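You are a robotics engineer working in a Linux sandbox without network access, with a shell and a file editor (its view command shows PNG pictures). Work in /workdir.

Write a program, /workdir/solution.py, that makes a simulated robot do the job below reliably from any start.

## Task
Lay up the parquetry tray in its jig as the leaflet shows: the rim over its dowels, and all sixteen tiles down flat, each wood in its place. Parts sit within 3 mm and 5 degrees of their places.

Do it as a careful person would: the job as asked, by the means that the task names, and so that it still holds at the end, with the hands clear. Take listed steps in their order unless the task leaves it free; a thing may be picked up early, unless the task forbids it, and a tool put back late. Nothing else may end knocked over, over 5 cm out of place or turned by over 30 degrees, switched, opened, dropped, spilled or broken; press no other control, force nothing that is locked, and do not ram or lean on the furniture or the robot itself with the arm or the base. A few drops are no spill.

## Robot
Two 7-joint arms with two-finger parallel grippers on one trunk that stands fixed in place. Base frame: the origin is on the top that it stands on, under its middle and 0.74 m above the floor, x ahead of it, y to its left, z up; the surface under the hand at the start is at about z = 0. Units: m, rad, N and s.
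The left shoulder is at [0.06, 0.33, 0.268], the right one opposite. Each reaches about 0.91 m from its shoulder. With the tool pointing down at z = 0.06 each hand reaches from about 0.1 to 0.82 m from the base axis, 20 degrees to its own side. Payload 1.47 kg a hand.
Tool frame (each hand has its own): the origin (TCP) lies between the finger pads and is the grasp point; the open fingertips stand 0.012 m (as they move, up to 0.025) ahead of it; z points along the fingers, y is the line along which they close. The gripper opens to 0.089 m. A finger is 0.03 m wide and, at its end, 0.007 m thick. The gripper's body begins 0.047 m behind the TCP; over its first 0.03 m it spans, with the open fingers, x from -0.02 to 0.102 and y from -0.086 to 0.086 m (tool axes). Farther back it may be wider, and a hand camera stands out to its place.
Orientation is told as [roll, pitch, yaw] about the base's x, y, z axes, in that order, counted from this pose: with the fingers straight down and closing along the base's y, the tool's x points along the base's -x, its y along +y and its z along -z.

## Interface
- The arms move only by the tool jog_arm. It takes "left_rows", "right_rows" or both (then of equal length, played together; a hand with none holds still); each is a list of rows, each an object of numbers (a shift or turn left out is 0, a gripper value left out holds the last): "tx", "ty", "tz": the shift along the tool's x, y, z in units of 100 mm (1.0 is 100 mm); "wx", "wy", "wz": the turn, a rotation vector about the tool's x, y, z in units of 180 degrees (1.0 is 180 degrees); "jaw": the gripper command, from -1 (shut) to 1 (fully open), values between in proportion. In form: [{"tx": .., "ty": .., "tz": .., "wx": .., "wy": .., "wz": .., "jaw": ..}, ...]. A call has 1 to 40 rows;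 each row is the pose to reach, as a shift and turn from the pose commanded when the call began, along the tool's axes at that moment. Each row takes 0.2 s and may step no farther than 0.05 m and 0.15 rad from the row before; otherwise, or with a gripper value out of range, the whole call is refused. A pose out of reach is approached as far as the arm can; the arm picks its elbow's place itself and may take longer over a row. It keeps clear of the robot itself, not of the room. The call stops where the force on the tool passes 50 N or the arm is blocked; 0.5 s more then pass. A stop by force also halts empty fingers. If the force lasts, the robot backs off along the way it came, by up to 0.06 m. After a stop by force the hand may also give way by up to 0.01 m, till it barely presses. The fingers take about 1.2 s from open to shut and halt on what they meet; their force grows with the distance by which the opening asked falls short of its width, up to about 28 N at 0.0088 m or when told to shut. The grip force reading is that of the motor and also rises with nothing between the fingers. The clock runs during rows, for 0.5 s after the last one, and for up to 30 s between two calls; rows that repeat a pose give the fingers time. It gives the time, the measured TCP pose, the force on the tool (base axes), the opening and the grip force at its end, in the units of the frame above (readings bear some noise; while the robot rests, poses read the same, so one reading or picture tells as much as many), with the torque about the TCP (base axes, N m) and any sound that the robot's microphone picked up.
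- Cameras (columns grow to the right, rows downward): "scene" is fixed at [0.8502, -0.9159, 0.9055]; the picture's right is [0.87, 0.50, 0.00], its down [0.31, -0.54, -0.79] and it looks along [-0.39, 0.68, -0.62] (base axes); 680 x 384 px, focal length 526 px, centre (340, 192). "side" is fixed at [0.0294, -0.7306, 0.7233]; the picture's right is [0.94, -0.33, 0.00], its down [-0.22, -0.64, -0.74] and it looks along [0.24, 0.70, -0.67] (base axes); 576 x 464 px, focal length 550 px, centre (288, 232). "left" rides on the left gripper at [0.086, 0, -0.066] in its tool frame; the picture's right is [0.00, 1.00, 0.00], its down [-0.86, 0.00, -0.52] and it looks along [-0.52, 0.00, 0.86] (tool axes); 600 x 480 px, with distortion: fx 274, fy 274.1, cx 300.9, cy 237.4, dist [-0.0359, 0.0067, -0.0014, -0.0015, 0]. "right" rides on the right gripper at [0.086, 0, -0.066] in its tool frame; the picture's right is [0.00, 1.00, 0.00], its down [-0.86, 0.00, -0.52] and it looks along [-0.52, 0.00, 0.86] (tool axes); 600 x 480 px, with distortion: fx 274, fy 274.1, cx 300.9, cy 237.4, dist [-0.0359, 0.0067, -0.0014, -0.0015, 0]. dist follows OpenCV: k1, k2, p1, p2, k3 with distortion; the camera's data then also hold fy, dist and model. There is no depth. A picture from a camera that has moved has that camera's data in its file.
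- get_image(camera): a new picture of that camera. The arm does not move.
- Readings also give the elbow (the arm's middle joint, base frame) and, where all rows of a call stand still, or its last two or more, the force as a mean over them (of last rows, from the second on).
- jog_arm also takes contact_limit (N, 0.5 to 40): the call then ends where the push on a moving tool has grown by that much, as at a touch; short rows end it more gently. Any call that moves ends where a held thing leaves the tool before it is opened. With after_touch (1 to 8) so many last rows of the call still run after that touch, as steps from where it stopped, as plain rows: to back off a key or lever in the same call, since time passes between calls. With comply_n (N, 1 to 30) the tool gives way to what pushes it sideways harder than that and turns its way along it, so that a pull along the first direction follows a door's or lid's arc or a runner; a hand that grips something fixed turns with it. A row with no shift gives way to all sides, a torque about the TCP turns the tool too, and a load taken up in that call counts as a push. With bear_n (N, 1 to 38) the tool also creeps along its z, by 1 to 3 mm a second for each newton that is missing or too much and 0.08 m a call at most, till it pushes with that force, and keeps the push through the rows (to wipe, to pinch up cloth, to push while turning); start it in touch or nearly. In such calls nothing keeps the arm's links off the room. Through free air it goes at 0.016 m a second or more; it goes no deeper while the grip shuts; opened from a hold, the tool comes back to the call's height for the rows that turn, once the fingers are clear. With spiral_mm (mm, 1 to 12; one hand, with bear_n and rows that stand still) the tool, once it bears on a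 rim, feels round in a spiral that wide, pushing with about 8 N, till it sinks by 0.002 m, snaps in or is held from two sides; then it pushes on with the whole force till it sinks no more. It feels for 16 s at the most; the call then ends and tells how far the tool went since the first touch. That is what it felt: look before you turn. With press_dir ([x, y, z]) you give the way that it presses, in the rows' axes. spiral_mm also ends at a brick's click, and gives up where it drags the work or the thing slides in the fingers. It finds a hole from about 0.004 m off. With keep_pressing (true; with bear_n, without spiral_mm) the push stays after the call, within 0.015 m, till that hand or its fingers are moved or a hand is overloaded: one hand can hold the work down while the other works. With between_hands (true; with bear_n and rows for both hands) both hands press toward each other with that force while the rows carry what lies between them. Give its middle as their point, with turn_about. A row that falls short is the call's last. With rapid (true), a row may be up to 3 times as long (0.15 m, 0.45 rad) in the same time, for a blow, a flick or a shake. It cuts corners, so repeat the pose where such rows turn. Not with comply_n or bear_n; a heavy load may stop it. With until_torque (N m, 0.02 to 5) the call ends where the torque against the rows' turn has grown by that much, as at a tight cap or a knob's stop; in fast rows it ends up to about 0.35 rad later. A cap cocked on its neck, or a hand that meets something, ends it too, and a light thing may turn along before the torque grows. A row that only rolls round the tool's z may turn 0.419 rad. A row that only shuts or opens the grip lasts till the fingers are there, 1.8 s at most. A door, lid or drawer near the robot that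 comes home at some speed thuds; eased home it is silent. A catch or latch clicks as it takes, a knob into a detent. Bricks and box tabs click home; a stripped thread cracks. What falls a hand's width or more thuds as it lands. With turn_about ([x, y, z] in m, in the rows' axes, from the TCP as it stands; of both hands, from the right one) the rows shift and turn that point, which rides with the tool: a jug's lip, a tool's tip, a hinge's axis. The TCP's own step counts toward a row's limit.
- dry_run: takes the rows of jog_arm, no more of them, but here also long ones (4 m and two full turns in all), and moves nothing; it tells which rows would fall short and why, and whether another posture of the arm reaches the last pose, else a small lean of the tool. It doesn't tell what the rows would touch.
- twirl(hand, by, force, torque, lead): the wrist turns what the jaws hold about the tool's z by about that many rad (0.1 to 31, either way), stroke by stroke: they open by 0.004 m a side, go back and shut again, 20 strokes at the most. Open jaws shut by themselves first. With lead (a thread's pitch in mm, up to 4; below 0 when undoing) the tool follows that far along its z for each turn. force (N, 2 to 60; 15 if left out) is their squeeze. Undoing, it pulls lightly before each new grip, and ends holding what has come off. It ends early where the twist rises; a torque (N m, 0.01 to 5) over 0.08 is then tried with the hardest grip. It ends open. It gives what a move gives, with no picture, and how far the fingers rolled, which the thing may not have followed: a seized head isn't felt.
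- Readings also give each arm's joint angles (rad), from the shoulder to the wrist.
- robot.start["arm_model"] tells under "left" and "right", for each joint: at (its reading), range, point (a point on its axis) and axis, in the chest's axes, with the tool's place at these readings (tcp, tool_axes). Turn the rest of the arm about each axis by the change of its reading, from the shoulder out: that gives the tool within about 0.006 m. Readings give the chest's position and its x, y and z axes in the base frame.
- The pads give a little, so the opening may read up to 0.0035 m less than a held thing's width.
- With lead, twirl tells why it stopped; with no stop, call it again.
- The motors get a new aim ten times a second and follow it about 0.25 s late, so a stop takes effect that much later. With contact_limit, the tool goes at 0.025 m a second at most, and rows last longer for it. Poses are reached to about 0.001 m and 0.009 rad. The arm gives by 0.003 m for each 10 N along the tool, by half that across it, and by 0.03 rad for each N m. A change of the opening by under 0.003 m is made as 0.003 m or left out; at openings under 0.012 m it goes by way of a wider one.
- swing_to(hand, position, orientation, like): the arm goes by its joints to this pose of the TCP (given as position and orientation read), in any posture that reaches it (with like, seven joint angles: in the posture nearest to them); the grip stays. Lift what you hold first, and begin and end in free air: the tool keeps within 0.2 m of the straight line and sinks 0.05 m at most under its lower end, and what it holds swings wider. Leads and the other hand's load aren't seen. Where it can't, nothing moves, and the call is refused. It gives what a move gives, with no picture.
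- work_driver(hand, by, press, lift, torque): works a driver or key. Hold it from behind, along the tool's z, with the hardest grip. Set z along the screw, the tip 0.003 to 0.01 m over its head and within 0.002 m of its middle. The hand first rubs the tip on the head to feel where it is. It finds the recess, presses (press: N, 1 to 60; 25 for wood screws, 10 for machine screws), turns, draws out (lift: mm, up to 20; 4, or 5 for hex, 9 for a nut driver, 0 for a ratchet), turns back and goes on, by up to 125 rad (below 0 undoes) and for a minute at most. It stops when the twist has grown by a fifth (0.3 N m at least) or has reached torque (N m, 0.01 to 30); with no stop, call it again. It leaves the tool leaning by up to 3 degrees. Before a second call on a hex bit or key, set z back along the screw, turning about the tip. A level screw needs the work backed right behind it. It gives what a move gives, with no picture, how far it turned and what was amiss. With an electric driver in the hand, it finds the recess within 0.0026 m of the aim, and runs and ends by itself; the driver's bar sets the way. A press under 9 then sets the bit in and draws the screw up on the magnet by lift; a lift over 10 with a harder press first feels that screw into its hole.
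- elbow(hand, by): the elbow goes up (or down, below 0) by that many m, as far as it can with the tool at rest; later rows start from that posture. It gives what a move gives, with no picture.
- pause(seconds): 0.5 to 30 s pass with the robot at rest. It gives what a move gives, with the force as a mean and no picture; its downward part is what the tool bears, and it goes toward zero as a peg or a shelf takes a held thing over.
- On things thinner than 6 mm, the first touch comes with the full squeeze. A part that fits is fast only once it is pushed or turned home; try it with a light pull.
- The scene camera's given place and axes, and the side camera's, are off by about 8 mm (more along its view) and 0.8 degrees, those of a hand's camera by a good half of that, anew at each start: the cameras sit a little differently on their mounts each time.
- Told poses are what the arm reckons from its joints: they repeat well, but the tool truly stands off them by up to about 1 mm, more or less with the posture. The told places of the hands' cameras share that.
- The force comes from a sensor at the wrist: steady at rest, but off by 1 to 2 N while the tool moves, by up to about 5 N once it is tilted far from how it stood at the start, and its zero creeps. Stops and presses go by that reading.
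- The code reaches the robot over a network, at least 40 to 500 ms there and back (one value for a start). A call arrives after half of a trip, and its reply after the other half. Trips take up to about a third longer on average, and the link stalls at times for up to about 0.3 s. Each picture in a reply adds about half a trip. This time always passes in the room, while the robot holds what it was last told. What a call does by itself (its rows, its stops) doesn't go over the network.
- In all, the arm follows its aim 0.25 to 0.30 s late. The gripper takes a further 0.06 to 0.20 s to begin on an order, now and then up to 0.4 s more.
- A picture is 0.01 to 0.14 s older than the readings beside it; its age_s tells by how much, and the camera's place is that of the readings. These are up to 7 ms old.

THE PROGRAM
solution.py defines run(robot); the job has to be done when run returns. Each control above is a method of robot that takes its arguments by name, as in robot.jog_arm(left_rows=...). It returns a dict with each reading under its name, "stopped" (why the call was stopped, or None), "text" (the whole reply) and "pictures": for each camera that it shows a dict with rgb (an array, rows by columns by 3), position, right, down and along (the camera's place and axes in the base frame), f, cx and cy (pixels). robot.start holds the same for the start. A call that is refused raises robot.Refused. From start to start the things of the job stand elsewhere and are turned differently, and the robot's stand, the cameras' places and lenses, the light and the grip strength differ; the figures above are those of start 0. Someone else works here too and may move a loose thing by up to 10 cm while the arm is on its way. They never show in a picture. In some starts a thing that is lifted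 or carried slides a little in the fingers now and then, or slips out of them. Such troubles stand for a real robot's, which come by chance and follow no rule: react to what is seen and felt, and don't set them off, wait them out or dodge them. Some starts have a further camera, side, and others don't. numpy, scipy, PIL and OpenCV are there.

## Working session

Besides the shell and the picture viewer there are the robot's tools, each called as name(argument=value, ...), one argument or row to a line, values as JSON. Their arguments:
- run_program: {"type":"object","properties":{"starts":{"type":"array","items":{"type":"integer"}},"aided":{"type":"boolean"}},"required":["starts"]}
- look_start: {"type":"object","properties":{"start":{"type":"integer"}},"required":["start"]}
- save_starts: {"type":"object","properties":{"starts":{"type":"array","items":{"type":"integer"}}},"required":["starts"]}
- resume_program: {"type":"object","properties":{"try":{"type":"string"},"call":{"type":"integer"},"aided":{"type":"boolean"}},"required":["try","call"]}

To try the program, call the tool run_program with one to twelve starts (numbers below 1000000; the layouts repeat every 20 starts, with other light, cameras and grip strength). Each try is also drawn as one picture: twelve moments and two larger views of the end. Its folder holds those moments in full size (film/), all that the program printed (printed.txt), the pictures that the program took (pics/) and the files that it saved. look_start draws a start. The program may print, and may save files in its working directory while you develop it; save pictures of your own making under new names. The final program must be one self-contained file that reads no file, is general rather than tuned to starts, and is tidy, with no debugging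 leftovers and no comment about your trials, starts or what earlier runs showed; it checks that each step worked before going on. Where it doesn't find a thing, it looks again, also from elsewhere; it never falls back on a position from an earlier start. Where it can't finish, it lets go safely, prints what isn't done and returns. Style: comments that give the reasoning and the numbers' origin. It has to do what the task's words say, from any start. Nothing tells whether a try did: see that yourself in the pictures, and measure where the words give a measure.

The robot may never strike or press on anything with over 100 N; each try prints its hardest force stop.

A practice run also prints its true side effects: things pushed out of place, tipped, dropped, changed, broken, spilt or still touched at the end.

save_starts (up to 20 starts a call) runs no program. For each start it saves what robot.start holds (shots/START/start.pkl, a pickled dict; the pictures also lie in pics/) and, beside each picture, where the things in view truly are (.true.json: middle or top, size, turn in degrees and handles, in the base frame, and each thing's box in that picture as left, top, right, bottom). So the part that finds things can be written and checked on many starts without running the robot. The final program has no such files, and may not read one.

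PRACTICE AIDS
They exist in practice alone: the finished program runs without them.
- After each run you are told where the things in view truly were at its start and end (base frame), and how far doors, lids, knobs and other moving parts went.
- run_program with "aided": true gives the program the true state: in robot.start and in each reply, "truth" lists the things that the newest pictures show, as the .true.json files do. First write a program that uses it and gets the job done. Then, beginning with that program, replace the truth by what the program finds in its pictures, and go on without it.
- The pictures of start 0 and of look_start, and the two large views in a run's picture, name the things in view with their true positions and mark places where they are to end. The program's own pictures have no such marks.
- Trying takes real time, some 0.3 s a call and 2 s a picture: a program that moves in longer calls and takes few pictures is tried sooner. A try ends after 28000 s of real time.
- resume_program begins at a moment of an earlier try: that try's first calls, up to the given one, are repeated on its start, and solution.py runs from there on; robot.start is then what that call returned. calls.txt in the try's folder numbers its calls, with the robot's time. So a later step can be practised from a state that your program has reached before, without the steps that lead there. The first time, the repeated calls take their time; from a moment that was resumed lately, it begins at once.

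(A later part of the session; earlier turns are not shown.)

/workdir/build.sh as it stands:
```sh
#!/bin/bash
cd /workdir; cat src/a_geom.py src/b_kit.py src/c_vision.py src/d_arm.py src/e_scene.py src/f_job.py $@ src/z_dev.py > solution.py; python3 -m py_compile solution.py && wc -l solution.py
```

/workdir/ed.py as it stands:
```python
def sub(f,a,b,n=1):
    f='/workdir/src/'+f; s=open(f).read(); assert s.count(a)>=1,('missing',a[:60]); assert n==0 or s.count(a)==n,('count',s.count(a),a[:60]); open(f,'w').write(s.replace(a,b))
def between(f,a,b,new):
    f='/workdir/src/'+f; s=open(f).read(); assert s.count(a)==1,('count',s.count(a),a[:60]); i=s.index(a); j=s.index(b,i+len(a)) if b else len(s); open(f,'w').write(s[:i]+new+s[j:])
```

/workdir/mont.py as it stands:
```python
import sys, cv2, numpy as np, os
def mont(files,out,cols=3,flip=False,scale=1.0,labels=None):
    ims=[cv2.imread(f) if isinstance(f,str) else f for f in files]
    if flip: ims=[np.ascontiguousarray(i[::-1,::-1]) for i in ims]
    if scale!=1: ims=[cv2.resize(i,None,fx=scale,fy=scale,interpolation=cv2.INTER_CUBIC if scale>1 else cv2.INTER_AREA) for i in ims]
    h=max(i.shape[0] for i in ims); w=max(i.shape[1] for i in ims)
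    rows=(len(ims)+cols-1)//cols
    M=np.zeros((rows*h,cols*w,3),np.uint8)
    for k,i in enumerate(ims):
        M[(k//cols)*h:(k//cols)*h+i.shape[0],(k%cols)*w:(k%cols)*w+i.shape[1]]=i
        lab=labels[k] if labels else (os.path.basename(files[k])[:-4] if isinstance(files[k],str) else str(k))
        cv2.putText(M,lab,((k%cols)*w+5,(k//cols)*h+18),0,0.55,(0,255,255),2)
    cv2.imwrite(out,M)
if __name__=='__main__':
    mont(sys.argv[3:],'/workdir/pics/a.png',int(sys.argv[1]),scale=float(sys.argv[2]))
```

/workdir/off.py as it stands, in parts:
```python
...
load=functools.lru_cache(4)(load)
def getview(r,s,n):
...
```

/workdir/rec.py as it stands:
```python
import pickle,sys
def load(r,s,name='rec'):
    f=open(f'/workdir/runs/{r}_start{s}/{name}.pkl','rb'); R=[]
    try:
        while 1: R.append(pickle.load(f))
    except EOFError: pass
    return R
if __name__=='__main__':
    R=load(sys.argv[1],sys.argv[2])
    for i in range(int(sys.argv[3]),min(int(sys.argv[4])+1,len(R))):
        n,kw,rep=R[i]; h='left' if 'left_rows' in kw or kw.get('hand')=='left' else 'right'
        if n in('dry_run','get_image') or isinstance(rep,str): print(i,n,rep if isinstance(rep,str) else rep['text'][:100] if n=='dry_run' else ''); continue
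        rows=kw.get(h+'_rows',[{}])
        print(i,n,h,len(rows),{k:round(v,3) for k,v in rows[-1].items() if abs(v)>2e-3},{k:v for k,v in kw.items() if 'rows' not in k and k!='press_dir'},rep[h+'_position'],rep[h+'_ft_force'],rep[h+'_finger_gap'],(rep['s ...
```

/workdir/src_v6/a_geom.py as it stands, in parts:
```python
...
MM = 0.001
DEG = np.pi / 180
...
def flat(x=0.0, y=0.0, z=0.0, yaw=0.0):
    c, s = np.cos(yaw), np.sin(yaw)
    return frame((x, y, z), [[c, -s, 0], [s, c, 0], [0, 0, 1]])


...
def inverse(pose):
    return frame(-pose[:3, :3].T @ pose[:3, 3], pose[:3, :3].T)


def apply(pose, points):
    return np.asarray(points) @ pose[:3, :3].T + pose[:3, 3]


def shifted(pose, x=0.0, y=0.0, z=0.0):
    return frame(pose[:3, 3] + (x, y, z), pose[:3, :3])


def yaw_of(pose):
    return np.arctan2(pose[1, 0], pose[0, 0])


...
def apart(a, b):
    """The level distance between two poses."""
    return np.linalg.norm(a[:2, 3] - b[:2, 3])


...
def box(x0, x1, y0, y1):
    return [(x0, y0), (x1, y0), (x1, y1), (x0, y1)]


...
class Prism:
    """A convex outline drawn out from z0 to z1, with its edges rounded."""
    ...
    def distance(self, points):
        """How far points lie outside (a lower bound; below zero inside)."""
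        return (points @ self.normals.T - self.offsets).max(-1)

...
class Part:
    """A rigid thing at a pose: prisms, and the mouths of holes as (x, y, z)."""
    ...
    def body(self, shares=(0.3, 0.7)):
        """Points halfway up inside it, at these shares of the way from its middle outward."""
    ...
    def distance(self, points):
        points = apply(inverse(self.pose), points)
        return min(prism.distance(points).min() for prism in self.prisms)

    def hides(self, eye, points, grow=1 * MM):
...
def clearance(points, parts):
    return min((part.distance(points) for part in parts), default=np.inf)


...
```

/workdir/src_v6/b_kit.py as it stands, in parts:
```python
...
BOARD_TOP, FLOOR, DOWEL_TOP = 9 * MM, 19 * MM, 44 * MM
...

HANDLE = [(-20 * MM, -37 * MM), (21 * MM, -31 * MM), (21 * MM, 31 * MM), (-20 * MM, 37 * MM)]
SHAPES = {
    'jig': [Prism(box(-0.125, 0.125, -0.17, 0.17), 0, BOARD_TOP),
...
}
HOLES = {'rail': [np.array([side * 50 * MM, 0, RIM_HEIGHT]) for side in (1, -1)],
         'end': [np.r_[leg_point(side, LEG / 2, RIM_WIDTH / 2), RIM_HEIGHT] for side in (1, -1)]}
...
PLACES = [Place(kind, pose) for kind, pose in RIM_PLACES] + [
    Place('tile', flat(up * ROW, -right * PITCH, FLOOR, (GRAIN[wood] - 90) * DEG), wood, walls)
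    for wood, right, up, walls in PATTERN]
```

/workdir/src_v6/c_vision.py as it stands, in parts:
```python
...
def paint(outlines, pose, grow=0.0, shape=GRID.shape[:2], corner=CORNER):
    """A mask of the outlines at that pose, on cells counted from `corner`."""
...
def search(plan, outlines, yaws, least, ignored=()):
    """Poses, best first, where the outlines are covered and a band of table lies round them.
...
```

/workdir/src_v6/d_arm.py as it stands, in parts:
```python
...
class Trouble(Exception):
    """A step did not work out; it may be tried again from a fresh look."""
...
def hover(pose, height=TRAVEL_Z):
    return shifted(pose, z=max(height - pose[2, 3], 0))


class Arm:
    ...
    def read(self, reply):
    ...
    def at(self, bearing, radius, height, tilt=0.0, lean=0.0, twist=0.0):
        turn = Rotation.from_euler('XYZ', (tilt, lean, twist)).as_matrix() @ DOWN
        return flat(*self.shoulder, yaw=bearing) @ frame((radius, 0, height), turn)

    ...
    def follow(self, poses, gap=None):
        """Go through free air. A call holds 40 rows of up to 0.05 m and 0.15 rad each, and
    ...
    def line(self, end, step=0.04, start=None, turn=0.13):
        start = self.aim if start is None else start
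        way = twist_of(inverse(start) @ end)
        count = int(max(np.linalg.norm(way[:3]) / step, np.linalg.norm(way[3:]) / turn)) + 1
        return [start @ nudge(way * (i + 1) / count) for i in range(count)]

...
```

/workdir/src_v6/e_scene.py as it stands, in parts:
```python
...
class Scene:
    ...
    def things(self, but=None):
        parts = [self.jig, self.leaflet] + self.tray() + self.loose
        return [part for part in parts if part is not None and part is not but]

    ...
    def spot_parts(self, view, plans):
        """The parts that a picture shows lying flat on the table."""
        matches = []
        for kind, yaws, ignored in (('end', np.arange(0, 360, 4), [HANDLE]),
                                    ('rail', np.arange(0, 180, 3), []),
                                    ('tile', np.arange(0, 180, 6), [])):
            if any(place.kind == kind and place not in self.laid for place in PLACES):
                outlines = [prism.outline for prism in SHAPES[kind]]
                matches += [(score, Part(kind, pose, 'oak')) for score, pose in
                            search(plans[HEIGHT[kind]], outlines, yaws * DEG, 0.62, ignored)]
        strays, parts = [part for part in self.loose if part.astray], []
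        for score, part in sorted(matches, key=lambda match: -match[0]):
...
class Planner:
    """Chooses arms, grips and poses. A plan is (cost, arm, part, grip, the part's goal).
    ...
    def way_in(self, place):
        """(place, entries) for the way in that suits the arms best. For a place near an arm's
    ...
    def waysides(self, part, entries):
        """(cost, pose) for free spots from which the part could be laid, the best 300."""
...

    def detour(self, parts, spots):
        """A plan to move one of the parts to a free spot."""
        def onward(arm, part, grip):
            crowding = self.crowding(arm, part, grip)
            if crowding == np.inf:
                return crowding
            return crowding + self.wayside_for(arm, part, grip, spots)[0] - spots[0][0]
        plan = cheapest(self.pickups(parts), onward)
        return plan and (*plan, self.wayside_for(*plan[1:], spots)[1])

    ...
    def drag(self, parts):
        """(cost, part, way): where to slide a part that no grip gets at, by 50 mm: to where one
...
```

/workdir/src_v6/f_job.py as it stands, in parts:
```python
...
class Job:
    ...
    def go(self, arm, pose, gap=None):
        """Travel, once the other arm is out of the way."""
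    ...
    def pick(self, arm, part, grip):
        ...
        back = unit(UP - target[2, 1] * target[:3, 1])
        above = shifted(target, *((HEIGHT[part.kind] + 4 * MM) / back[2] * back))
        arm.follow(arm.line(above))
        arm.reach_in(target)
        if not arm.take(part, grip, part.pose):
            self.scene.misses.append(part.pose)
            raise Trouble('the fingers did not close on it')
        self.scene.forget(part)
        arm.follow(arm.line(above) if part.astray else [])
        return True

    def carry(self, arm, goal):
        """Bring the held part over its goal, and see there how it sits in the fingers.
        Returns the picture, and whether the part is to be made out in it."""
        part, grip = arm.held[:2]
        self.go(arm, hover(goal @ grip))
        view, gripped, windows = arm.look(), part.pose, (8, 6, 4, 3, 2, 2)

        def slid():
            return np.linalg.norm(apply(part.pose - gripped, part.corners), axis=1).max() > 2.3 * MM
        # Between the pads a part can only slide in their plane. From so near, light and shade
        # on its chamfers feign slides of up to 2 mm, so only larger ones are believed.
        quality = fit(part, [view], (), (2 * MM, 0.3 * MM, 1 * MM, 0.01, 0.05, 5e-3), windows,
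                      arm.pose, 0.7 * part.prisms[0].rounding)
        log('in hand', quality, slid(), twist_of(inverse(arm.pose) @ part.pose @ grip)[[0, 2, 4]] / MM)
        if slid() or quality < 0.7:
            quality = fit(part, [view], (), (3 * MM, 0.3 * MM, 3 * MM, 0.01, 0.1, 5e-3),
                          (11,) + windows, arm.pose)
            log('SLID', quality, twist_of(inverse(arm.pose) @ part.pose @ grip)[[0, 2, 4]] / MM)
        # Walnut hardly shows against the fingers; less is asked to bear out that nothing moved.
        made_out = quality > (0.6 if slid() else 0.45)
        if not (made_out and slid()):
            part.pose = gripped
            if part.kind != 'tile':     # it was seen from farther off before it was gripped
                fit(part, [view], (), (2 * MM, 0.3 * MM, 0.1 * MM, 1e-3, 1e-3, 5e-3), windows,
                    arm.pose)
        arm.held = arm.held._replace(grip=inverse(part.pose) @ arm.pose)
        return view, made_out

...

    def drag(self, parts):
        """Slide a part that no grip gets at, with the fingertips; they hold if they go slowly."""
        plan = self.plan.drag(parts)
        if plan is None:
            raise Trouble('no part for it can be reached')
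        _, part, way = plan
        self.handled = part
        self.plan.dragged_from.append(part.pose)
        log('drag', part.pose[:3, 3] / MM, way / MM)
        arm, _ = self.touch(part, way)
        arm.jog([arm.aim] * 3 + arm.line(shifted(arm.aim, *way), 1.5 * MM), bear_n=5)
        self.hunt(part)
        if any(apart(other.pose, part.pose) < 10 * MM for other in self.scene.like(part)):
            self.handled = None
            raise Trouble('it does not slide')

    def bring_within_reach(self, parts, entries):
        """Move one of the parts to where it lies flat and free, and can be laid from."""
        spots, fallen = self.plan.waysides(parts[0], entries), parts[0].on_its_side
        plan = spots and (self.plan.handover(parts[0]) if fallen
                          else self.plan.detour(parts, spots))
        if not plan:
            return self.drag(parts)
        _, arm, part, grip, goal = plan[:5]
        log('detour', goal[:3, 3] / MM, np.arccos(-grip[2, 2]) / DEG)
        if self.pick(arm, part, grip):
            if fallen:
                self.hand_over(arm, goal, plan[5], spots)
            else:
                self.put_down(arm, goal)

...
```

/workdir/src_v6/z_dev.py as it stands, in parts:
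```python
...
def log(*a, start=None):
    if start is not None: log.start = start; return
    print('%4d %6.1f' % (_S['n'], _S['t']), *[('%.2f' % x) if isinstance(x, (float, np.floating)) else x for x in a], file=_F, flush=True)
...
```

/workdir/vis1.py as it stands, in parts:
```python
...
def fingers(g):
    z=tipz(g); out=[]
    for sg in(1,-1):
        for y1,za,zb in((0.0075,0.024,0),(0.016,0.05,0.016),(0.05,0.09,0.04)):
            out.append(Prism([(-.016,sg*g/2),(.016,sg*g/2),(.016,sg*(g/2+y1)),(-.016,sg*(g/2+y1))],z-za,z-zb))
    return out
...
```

View /workdir/pics/a.png

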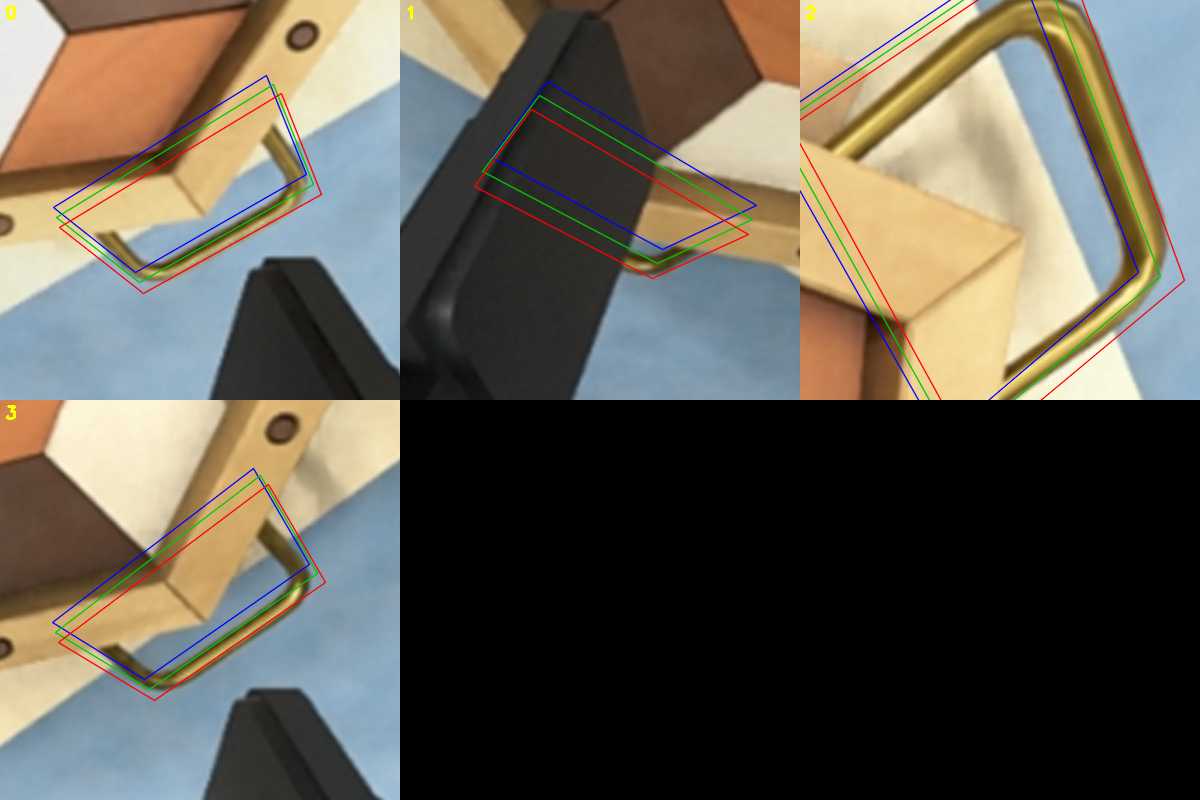

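```bash
cd /workdir; cat > t42.py <<'E'
import glob,re
rows=[]
for f in sorted(glob.glob('runs/02[0-4]_start*/log.txt')+glob.glob('runs/01[5-9]_start*/log.txt')):
    L=open(f).read().split('\n'); kind=None; lean=0
    for i,l in enumerate(L):
        m=re.search(r'hover \w+ (\w+) .* ([\d.]+)$',l)
        if m: kind,lean=m.group(1),float(m.group(2))
        m=re.search(r'in hand ([\d.]+) (\w+)',l)
        if m and kind in('rail','end'):
            q2=re.search(r'SLID ([\d.]+) (.*)',L[i+1])
            rows.append((kind,lean,float(m.group(1)),m.group(2),q2 and (float(q2.group(1)),q2.group(2)),f.split('/')[1]))
import numpy as np
for k in('rail','end'):
    for lo,hi in((0,3),(3,100)):
        Q=[r[2] for r in rows if r[0]==k and lo<=r[1]<hi]
        if Q: print(k,lo,len(Q),np.percentile(Q,[0,2,5,25,50]).round(2))
for r in rows:
    if r[4] and (r[4][0]<0.75 or r[0]=='end'): print(r)
E
python3 t42.py | cut -c1-150 | head -60; cat ed.py
```

```text
rail 0 169 [0.62 0.81 0.94 0.97 0.99]
rail 3 73 [0.4  0.49 0.77 0.91 0.95]
end 0 173 [0.21 0.42 0.89 0.96 0.98]
end 3 13 [0.85 0.85 0.86 0.92 0.98]
('rail', 0.0, 0.73, '3', (0.73, '[  0.98   1.02 -28.6 ]'), '016_start8')
('end', 0.0, 0.4, 'True', (0.49, '[ -0.37   4.76 106.51]'), '018_start40')
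('end', 0.0, 0.36, 'True', (0.55, '[ -7.68   9.46 142.84]'), '018_start40')
('end', 0.0, 1.0, 'True', (1.0, '[-1.27  0.4  44.68]'), '018_start53')
('end', 0.0, 0.21, 'True', (0.89, '[ -7.2   16.62 135.62]'), '018_start55')
('end', 0.0, 1.0, 'True', (1.0, '[  1.03  -2.9  -13.3 ]'), '020_start115')
('end', 0.0, 0.46, 'False', (0.91, '[  2.04  -0.13 -78.62]'), '020_start34')
('rail', 90.0, 0.65, 'False', (0.4, '[-1.37 -1.12 11.93]'), '020_start66')
('rail', 90.0, 0.4, 'True', (0.4, '[ -0.85  -0.47 -11.88]'), '020_start66')
('end', 0.0, 0.95, 'True', (0.95, '[-0.45 -0.82 15.71]'), '021_start200')
('end', 0.0, 0.93, 'True', (0.92, '[  2.34   0.84 -69.29]'), '021_start211')
('end', 0.0, 0.95, 'True', (0.97, '[-1.66  0.08 54.85]'), '022_start202')
('end', 0.0, 1.0, 'True', (0.98, '[-1.38 -0.25 53.77]'), '022_start301')
('end', 0.0, 1.0, 'True', (0.95, '[-2.52 -0.22 56.97]'), '022_start313')
('end', 0.0, 0.33, 'True', (0.33, '[  2.73   1.75 -20.71]'), '022_start316')
('end', 0.0, 0.45, 'True', (0.35, '[  -2.63    4.74 -123.81]'), '022_start316')
('rail', 90.0, 0.42, 'True', (0.37, '[  6.     0.98 -19.3 ]'), '023_start40')
('rail', 90.0, 0.57, 'False', (0.48, '[1.38 1.75 8.19]'), '023_start40')
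('end', 0.0, 1.0, 'True', (0.95, '[-2.61 -0.09 56.14]'), '023_start42')
('end', 0.0, 1.0, 'True', (0.97, '[-1.73 -1.15 41.55]'), '023_start42')
('end', 0.0, 0.95, 'True', (0.95, '[ -0.71  -0.33 -20.  ]'), '024_start40')
('end', 0.0, 1.0, 'True', (0.97, '[ -2.35   0.09 107.34]'), '024_start50')
('end', 0.0, 1.0, 'True', (0.98, '[-1.23 -1.83 50.81]'), '024_start53')
def sub(f,a,b,n=1):
    f='/workdir/src/'+f; s=open(f).read(); assert s.count(a)>=1,('missing',a[:60]); assert n==0 or s.count(a)==n,('count',s.count(a),a[:60]); open(f,'w').write(s.replace(a,b))
def between(f,a,b,new):
    f='/workdir/src/'+f; s=open(f).read(); assert s.count(a)==1,('count',s.count(a),a[:60]); i=s.index(a); j=s.index(b,i+len(a)) if b else len(s); open(f,'w').write(s[:i]+new+s[j:])
```

```bash
cd /workdir; python3 - <<'E'
from ed import *
sub('b_kit.py',"HANDLE = [(-20 * MM, -37 * MM), (21 * MM, -31 * MM), (21 * MM, 31 * MM), (-20 * MM, 37 * MM)]\n","")
sub('b_kit.py',"HOLES = {'rail'","""# An end's wire handle gives no edges worth fitting, but the fingers have to keep out of it.
HANDLE = Prism(MM * np.array(box(-19, 25, -33, 33)), 10 * MM, 16.5 * MM)
HOLES = {'rail'""")
sub('e_scene.py',"[HANDLE])","[HANDLE.outline])")
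sub('a_geom.py',"""        return min(prism.distance(points).min() for prism in self.prisms)
""","""        solids = self.prisms + [HANDLE] * (self.kind == 'end')
        return min(prism.distance(points).min() for prism in solids)
""")
sub('f_job.py','''    def carry(self, arm, goal):
        """Bring the held part over its goal, and see there how it sits in the fingers.
        Returns the picture, and whether the part is to be made out in it."""
        part, grip = arm.held[:2]
        self.go(arm, hover(goal @ grip))
''','''    def carry(self, arm, goal):
        """Bring the held part over its goal, and see there how it sits in the fingers.
        Returns the picture, and whether the part is to be made out in it."""
        part, grip = arm.held[:2]
        self.go(arm, hover(goal @ grip))
''')
sub('f_job.py','''        arm.follow(arm.line(above) if part.astray else [])
        return True
''','''        arm.follow(arm.line(above) if part.astray else [])
        # An end is held 50 mm off its balance. Should it swing down as it is lifted, its other
        # leg would sweep the table; so it is looked at before it is taken anywhere.
        if part.kind == 'end' and not self.carry(arm, part.pose)[1]:
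            raise Trouble('it hangs askew in the fingers')
        return True
''')
sub('f_job.py','''        if not plan:
            return self.drag(parts)
''','''        if not plan or self.plan.hemmed_in(plan[2]):
            return self.drag([plan[2]] if plan else parts)
''')
sub('e_scene.py','''    def detour(self, parts, spots):
''','''    def hemmed_in(self, part):
        """Whether two grips on a part have come to nothing since it was last pulled at.
        Something unforeseen is then in the way, and it had better be slid elsewhere."""
        reach = np.linalg.norm(part.corners, axis=1).max()
        failures, pulls = (sum(apart(pose, part.pose) < reach for pose in poses) for poses in
                           (self.arms[0].failed + self.arms[1].failed, self.dragged_from))
        return failures >= 2 * (pulls + 1)

    def detour(self, parts, spots):
''')
E
./build.sh; cat src/x_drop.py src/x_drag.py src/x_rim.py
```

```text
2114 solution.py

# ---- dev: injected drops
_DROP = dict(rng=np.random.default_rng(int(__import__('time').time() * 1000) % 2**31), armed=False, done=set())
_follow = Arm.follow; _carry = Job.carry
def _carry2(self, arm, goal):
    k = len(self.scene.laid)
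    _DROP['armed'] = k not in _DROP['done'] and _DROP['rng'].random() < (DROP_RIM if k < 4 else DROP_TILE)
    _DROP['done'].add(k)
    try: return _carry(self, arm, goal)
    finally: _DROP['armed'] = False
def _follow2(self, poses, gap=None):
    if not (_DROP['armed'] and self.held and len(poses) > 3): return _follow(self, poses, gap)
    rng = _DROP['rng']; poses = poses[:40]
    k = int(np.clip(len(poses) - rng.integers(0, 6), 2, len(poses)))
    poses = (poses + [poses[-1]] * 2)[:k + 2]
    rows = self.rows(poses)
    for row in rows[self.name + '_rows'][k - 1:]: row['jaw'] = float(2 * (self.held.width + 0.008) / FULL_GAP - 1)
    self.read(self.call('jog_arm', **rows)); self.aim, self.readings, self.parked, self.held = self.pose, 1, False, None
    raise Trouble('INJECTED DROP')
Job.carry, Arm.follow = _carry2, _follow2
DROP_RIM, DROP_TILE = 0.7, 0.5

def _exp(self):
    self.prepare()
    arm = self.arms[0]
    tile = min((p for p in self.loose if p.wood == 'walnut'), key=lambda p: np.linalg.norm(p.pose[:2, 3] - (0.386, self.jig.pose[1, 3] + 0.24)))
    grip = min((g for c, g in grips_of('tile', 2.5 * MM) if c == 0), key=lambda g: arm.effort(tile.pose @ g) + arm.effort(flat(0.31, 0.05, 0, yaw_of(tile.pose)) @ g))
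    self.go(arm, hover(tile.pose @ grip), 0.057); tile.range = 9; self.note(arm.look())
    arm.follow(arm.line(shifted(tile.pose @ grip, z=0.02))); arm.feel(tile.pose @ grip); arm.set_gap(0.033)
    tile.pose = flat(*self.jig.pose[:2, 3], FLOOR, yaw_of(tile.pose))
    self.go(arm, hover(tile.pose @ grip)); arm.follow(arm.line(shifted(tile.pose @ grip, z=0.006))); arm.feel(shifted(tile.pose @ grip, z=-0.003)); arm.set_gap(0.05)
    arm.follow(arm.rise()); self.loose.remove(tile)
    def locate(guess):
        view = arm.look(); best = []
        for k in np.linspace(0, 1, 9):
            for yaw in (0, 0.2, -0.2):
                t = Part('tile', shifted(tile.pose, *(guess * k)) @ flat(yaw=yaw)); best.append((fit(t, view, [], windows=(10, 7, 5, 3, 2, 2)), t.pose))
        q, p = max(best, key=lambda b: b[0]); return q, p
    q, tile.pose = locate(np.zeros(3))
    sg = 1
    for bear, step, gap, ang, off in [(4, 8, 0, 0, 0), (4, 8, 0, 0, 0), (4, 8, 0, 90, 0), (4, 8, 0, 90, 0), (4, 3, 0, 0, 0), (4, 3, 0, 0, 0), (8, 8, 0, 0, 0), (8, 8, 0, 0, 0), (8, 8, 0, 90, 0), (8, 8, 0, 90, 0),
                                      (14, 8, 0, 0, 0), (14, 8, 0, 0, 0), (8, 8, 16, 0, 0), (8, 8, 16, 0, 0), (8, 8, 0, 0, 5), (8, 8, 0, 0, -5), (8, 16, 0, 45, 0), (8, 16, 0, 45, 0), (2, 8, 0, 0, 0), (2, 8, 0, 0, 0)]:
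        hd = yaw_of(tile.pose @ grip); way = sg * 0.035 * np.array([np.cos(hd + ang * DEG), np.sin(hd + ang * DEG), 0]); sg = -sg
        p = flat(*tile.pose[:2, 3], FLOOR + TILE_HEIGHT + tip_ahead(gap * MM), hd) @ frame((0, off * MM, 0), DOWN)
        arm.follow(arm.line(shifted(p, z=0.008)), gap * MM); arm.set_gap(gap * MM); arm.feel(shifted(p, z=-0.004), 3)
        a = arm.aim; arm.jog([a] * 3 + arm.line(shifted(a, *way), step * MM), bear_n=bear); f = arm.force.copy(); dz = arm.pose[2, 3] - p[2, 3]
        arm.follow(arm.rise() + arm.line(hover(arm.aim) @ flat(-0.03), start=hover(arm.aim)))
        q, new = locate(way); d = new[:3, 3] - tile.pose[:3, 3]
        log('DRAG', bear, step, gap, ang, off, 'q', q, 'lag', (way - d) @ unit(way) / MM, 'side', np.cross(unit(way), d)[2] / MM, 'turn', wrap(yaw_of(new) - yaw_of(tile.pose), np.pi) / DEG, 'F', f @ unit(way), f[2], 'dz', dz / MM)
        tile.pose = new
    # look at the fingers from the side
    other = self.arms[1]
    self.travel(arm, flat(0.33, 0.06, 0.2, -90 * DEG) @ frame(axes=DOWN), 0.043)
    for k, (hd, x, y) in enumerate(((0, 0.22, -0.02),)):
        pass
    self.robot.get_image(camera='side'); self.robot.get_image(camera='scene')
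Job.run = _exp

# ---- dev: rim only
DROP_RIM, DROP_TILE = 1.0, 0.0
_lay = Job.lay
def _lay2(self, place, attempt):
    if place.kind == 'tile':
        _true(self, 'rim'); raise SystemExit
    return _lay(self, place, attempt)
Job.lay = _lay2
_run0 = run
def run(robot):
    try: _run0(robot)
    except SystemExit: pass
```

```bash
cd /workdir; python3 - <<'E'
from ed import *
between('f_job.py','    def drag(self, parts):','        self.handled = part\n        self.plan.dragged_from','''    def drag(self, part, way):
        """Slide a part that no grip gets at, with the fingertips; they hold if they go slowly."""
''')
sub('f_job.py','''        if not plan or self.plan.hemmed_in(plan[2]):
            return self.drag([plan[2]] if plan else parts)
''','''        if not plan or self.plan.hemmed_in(plan[2]):
            pull = self.plan.drag([plan[2]] if plan else parts)
            if pull:
                return self.drag(*pull[1:])
        if not plan:
            raise Trouble('no part for it can be reached')
''')
E
./build.sh; cat t30.py | head -40
```

```text
2114 solution.py
from off import *
import multiprocessing as mp, collections
class R: start=pickle.load(open('shots/0/start.pkl','rb'))
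RUNS=[d[5:].split('_start') for d in sorted(glob.glob('runs/021_start*')+glob.glob('runs/018_start*')) if not d.endswith(('202','40'))]
def one(seed):
    rng=np.random.default_rng(seed); r,s=RUNS[rng.integers(len(RUNS))]
    sc,v=getview(r,s,13); arms=[Arm(R,'left'),Arm(R,'right')]; pl=Planner(sc,arms); sc.laid=[]
    k=int(rng.choice([0,1,1,2,3]+list(range(4,20,3)))); place=PLACES[k]
    for p in PLACES[:k]:
        c=sorted(sc.like(p),key=lambda q:apart(q.pose,sc.jig.pose)+rng.random()*.2)
        if c: sc.bare|=paint(c[0].outlines,c[0].pose,8*MM); sc.forget(c[0])
        sc.laid.append(p)
    if not sc.like(place): return 'none',None
    part=sc.like(place)[rng.integers(len(sc.like(place)))]; start=part.pose
    def free(pose):
        pts=apply(pose,np.vstack([part.skin,part.body((0,.3,.6,.9))])); 
        return clearance(pts,sc.things(but=part))>0 and np.linalg.norm(pts[:,None,:2]-[[0.06,.33],[0.06,-.33],[0,0]],axis=2).min()>0.066 and pts[:,0].min()>0
    for _ in range(200):
        a=rng.uniform(0,7); d=rng.uniform(.04,.1); pose=shifted(start,d*np.cos(a),d*np.sin(a))@flat(yaw=rng.normal()*0.15)
        if free(pose): break
    else: return 'nofree',None
    sc.bare|=paint(part.outlines,start,8*MM); part.pose=pose; way,entries=pl.way_in(place); T=''
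    for _ in range(8):
        if pl.direct([part],entries): return T+'ok',None
        spots=pl.waysides(part,entries); p=spots and pl.detour([part],spots)
        if p: part.pose=p[4]; T+='m'; continue
        p=pl.drag([part])
        if not p: break
        pl.dragged_from.append(part.pose); T+='d'; st=part.pose
        for u in np.linspace(0,1,11)[1:]:
            if not free(shifted(st,*(u*p[2]))): break
            part.pose=shifted(st,*(u*p[2]))
    return T+'FAIL',(seed,r,s,k,part.kind,(pose[:2,3]/MM).round(),round(yaw_of(pose)/DEG),(part.pose[:2,3]/MM).round(),(sc.jig.pose[:2,3]/MM).round(),(sc.leaflet.pose[:2,3]/MM).round())
if __name__=='__main__':
  C=collections.Counter()
  with mp.Pool(2) as p:
    for t,x in p.imap_unordered(one,range(int(sys.argv[1]),int(sys.argv[2]))):
        C[t]+=1
        if x: print(t,*x,flush=True)
  print(C)
```

```bash
cd /workdir; cat > t43.py <<'E'
from off import *
import collections
class R: start=pickle.load(open('shots/0/start.pkl','rb'))
sc,v=getview('022',300,-1); arms=[Arm(R,'left'),Arm(R,'right')]; pl=Planner(sc,arms); sc.laid=PLACES[:18]; sc.loose=[]
sc.bare[:]=True; sc.bare&=~paint(sc.jig.outlines[:1],sc.jig.pose,3*MM)
rng=np.random.default_rng(0); C=collections.Counter(); print(sc.jig.pose[:2,3])
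n=0
while n<40:
    side=rng.choice((1,-1)); pose=sc.jig.pose@flat(rng.uniform(-.07,.07),side*rng.uniform(.14,.17),BOARD_TOP,rng.uniform(0,np.pi))
    if n==0: pose=sc.jig.pose@flat(0.015,.17,BOARD_TOP,100*DEG)
    t=Part('tile',pose,'maple'); sc.loose=[t]
    if clearance(apply(shifted(pose,z=.001),np.vstack([t.skin,t.body()])),sc.things(but=t))<0 and n: continue
    n+=1; t0=time.time()
    way,entries=pl.way_in(PLACES[18]); spots=pl.waysides(t,entries); p=spots and pl.detour([t],spots)
    d=pl.drag([t]); loc=inverse(sc.jig.pose)@pose
    print((loc[:2,3]/MM).round(),round(yaw_of(loc)/DEG),'grip' if p else 'nogrip', d and (round(d[0],1),(d[2][:2]/MM).round()),round(time.time()-t0,1))
E
python3 t43.py
```

```text
[0.31 0.1 ]
[ 15. 170.] 100 grip None 11.8
[   6. -168.] 147 nogrip None 15.9
[ -70. -166.] 6 grip (np.float64(3.0), array([-35.,  35.])) 3.6
[ -45. -166.] 97 grip (np.float64(3.8), array([-46.,  19.])) 2.9
[-16. 170.] 177 nogrip None 11.4
[ -51. -162.] 95 grip (np.float64(3.1), array([ -0., -50.])) 2.5
[ -38. -159.] 15 grip None 16.1
[  62. -151.] 19 grip (np.float64(3.2), array([ -0., -50.])) 5.2
[  60. -153.] 172 grip (np.float64(3.2), array([46., 19.])) 3.7
[ 63. 154.] 136 grip (np.float64(3.6), array([ 46., -19.])) 4.5
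[ 33. 161.] 168 grip None 13.2
[-54. 162.] 167 grip (np.float64(4.8), array([19., 46.])) 2.3
[ -68. -166.] 177 grip (np.float64(3.0), array([-35.,  35.])) 5.6
[  64. -144.] 175 grip (np.float64(3.2), array([46., 19.])) 3.8
[  42. -168.] 48 nogrip (np.float64(4.0), array([-35., -35.])) 5.6
[  32. -158.] 5 grip None 16.3
[ -68. -163.] 92 grip (np.float64(3.0), array([ 19., -46.])) 3.6
[  18. -169.] 66 nogrip None 16.2
[ 13. 165.] 26 grip None 12.9
[ -13. -167.] 8 nogrip None 16.9
[ -12. -165.] 2 nogrip None 17.3
[  28. -168.] 23 nogrip None 17.6
[ -2. 169.] 140 nogrip None 13.0
[ 24. 169.] 167 nogrip None 14.1
[  35. -166.] 44 nogrip None 17.8
[  24. -161.] 30 nogrip None 17.4
[ -58. -169.] 103 grip (np.float64(3.0), array([ 35., -35.])) 3.0
[ 38. 169.] 106 grip None 13.9
[-58. 152.] 157 grip (np.float64(5.2), array([19., 46.])) 2.6
[ 58. 163.] 165 grip (np.float64(3.6), array([ 46., -19.])) 3.7
[  68. -145.] 173 grip (np.float64(3.2), array([46., 19.])) 3.8
[ 42. 154.] 146 nogrip (np.float64(5.2), array([35., 35.])) 6.7
[ 22. 167.] 12 grip None 13.0
[  47. -151.] 59 nogrip (np.float64(3.5), array([ -0., -50.])) 4.7
[-54. 152.] 0 grip (np.float64(5.3), array([19., 46.])) 2.7
[  34. -166.] 25 grip None 17.4
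[ 45. 169.] 152 grip (np.float64(4.6), array([ 46., -19.])) 5.8
[ -11. -169.] 175 nogrip None 16.9
[  51. -161.] 53 grip (np.float64(3.1), array([-19., -46.])) 5.1
[ 26. 165.] 161 nogrip None 13.5
```

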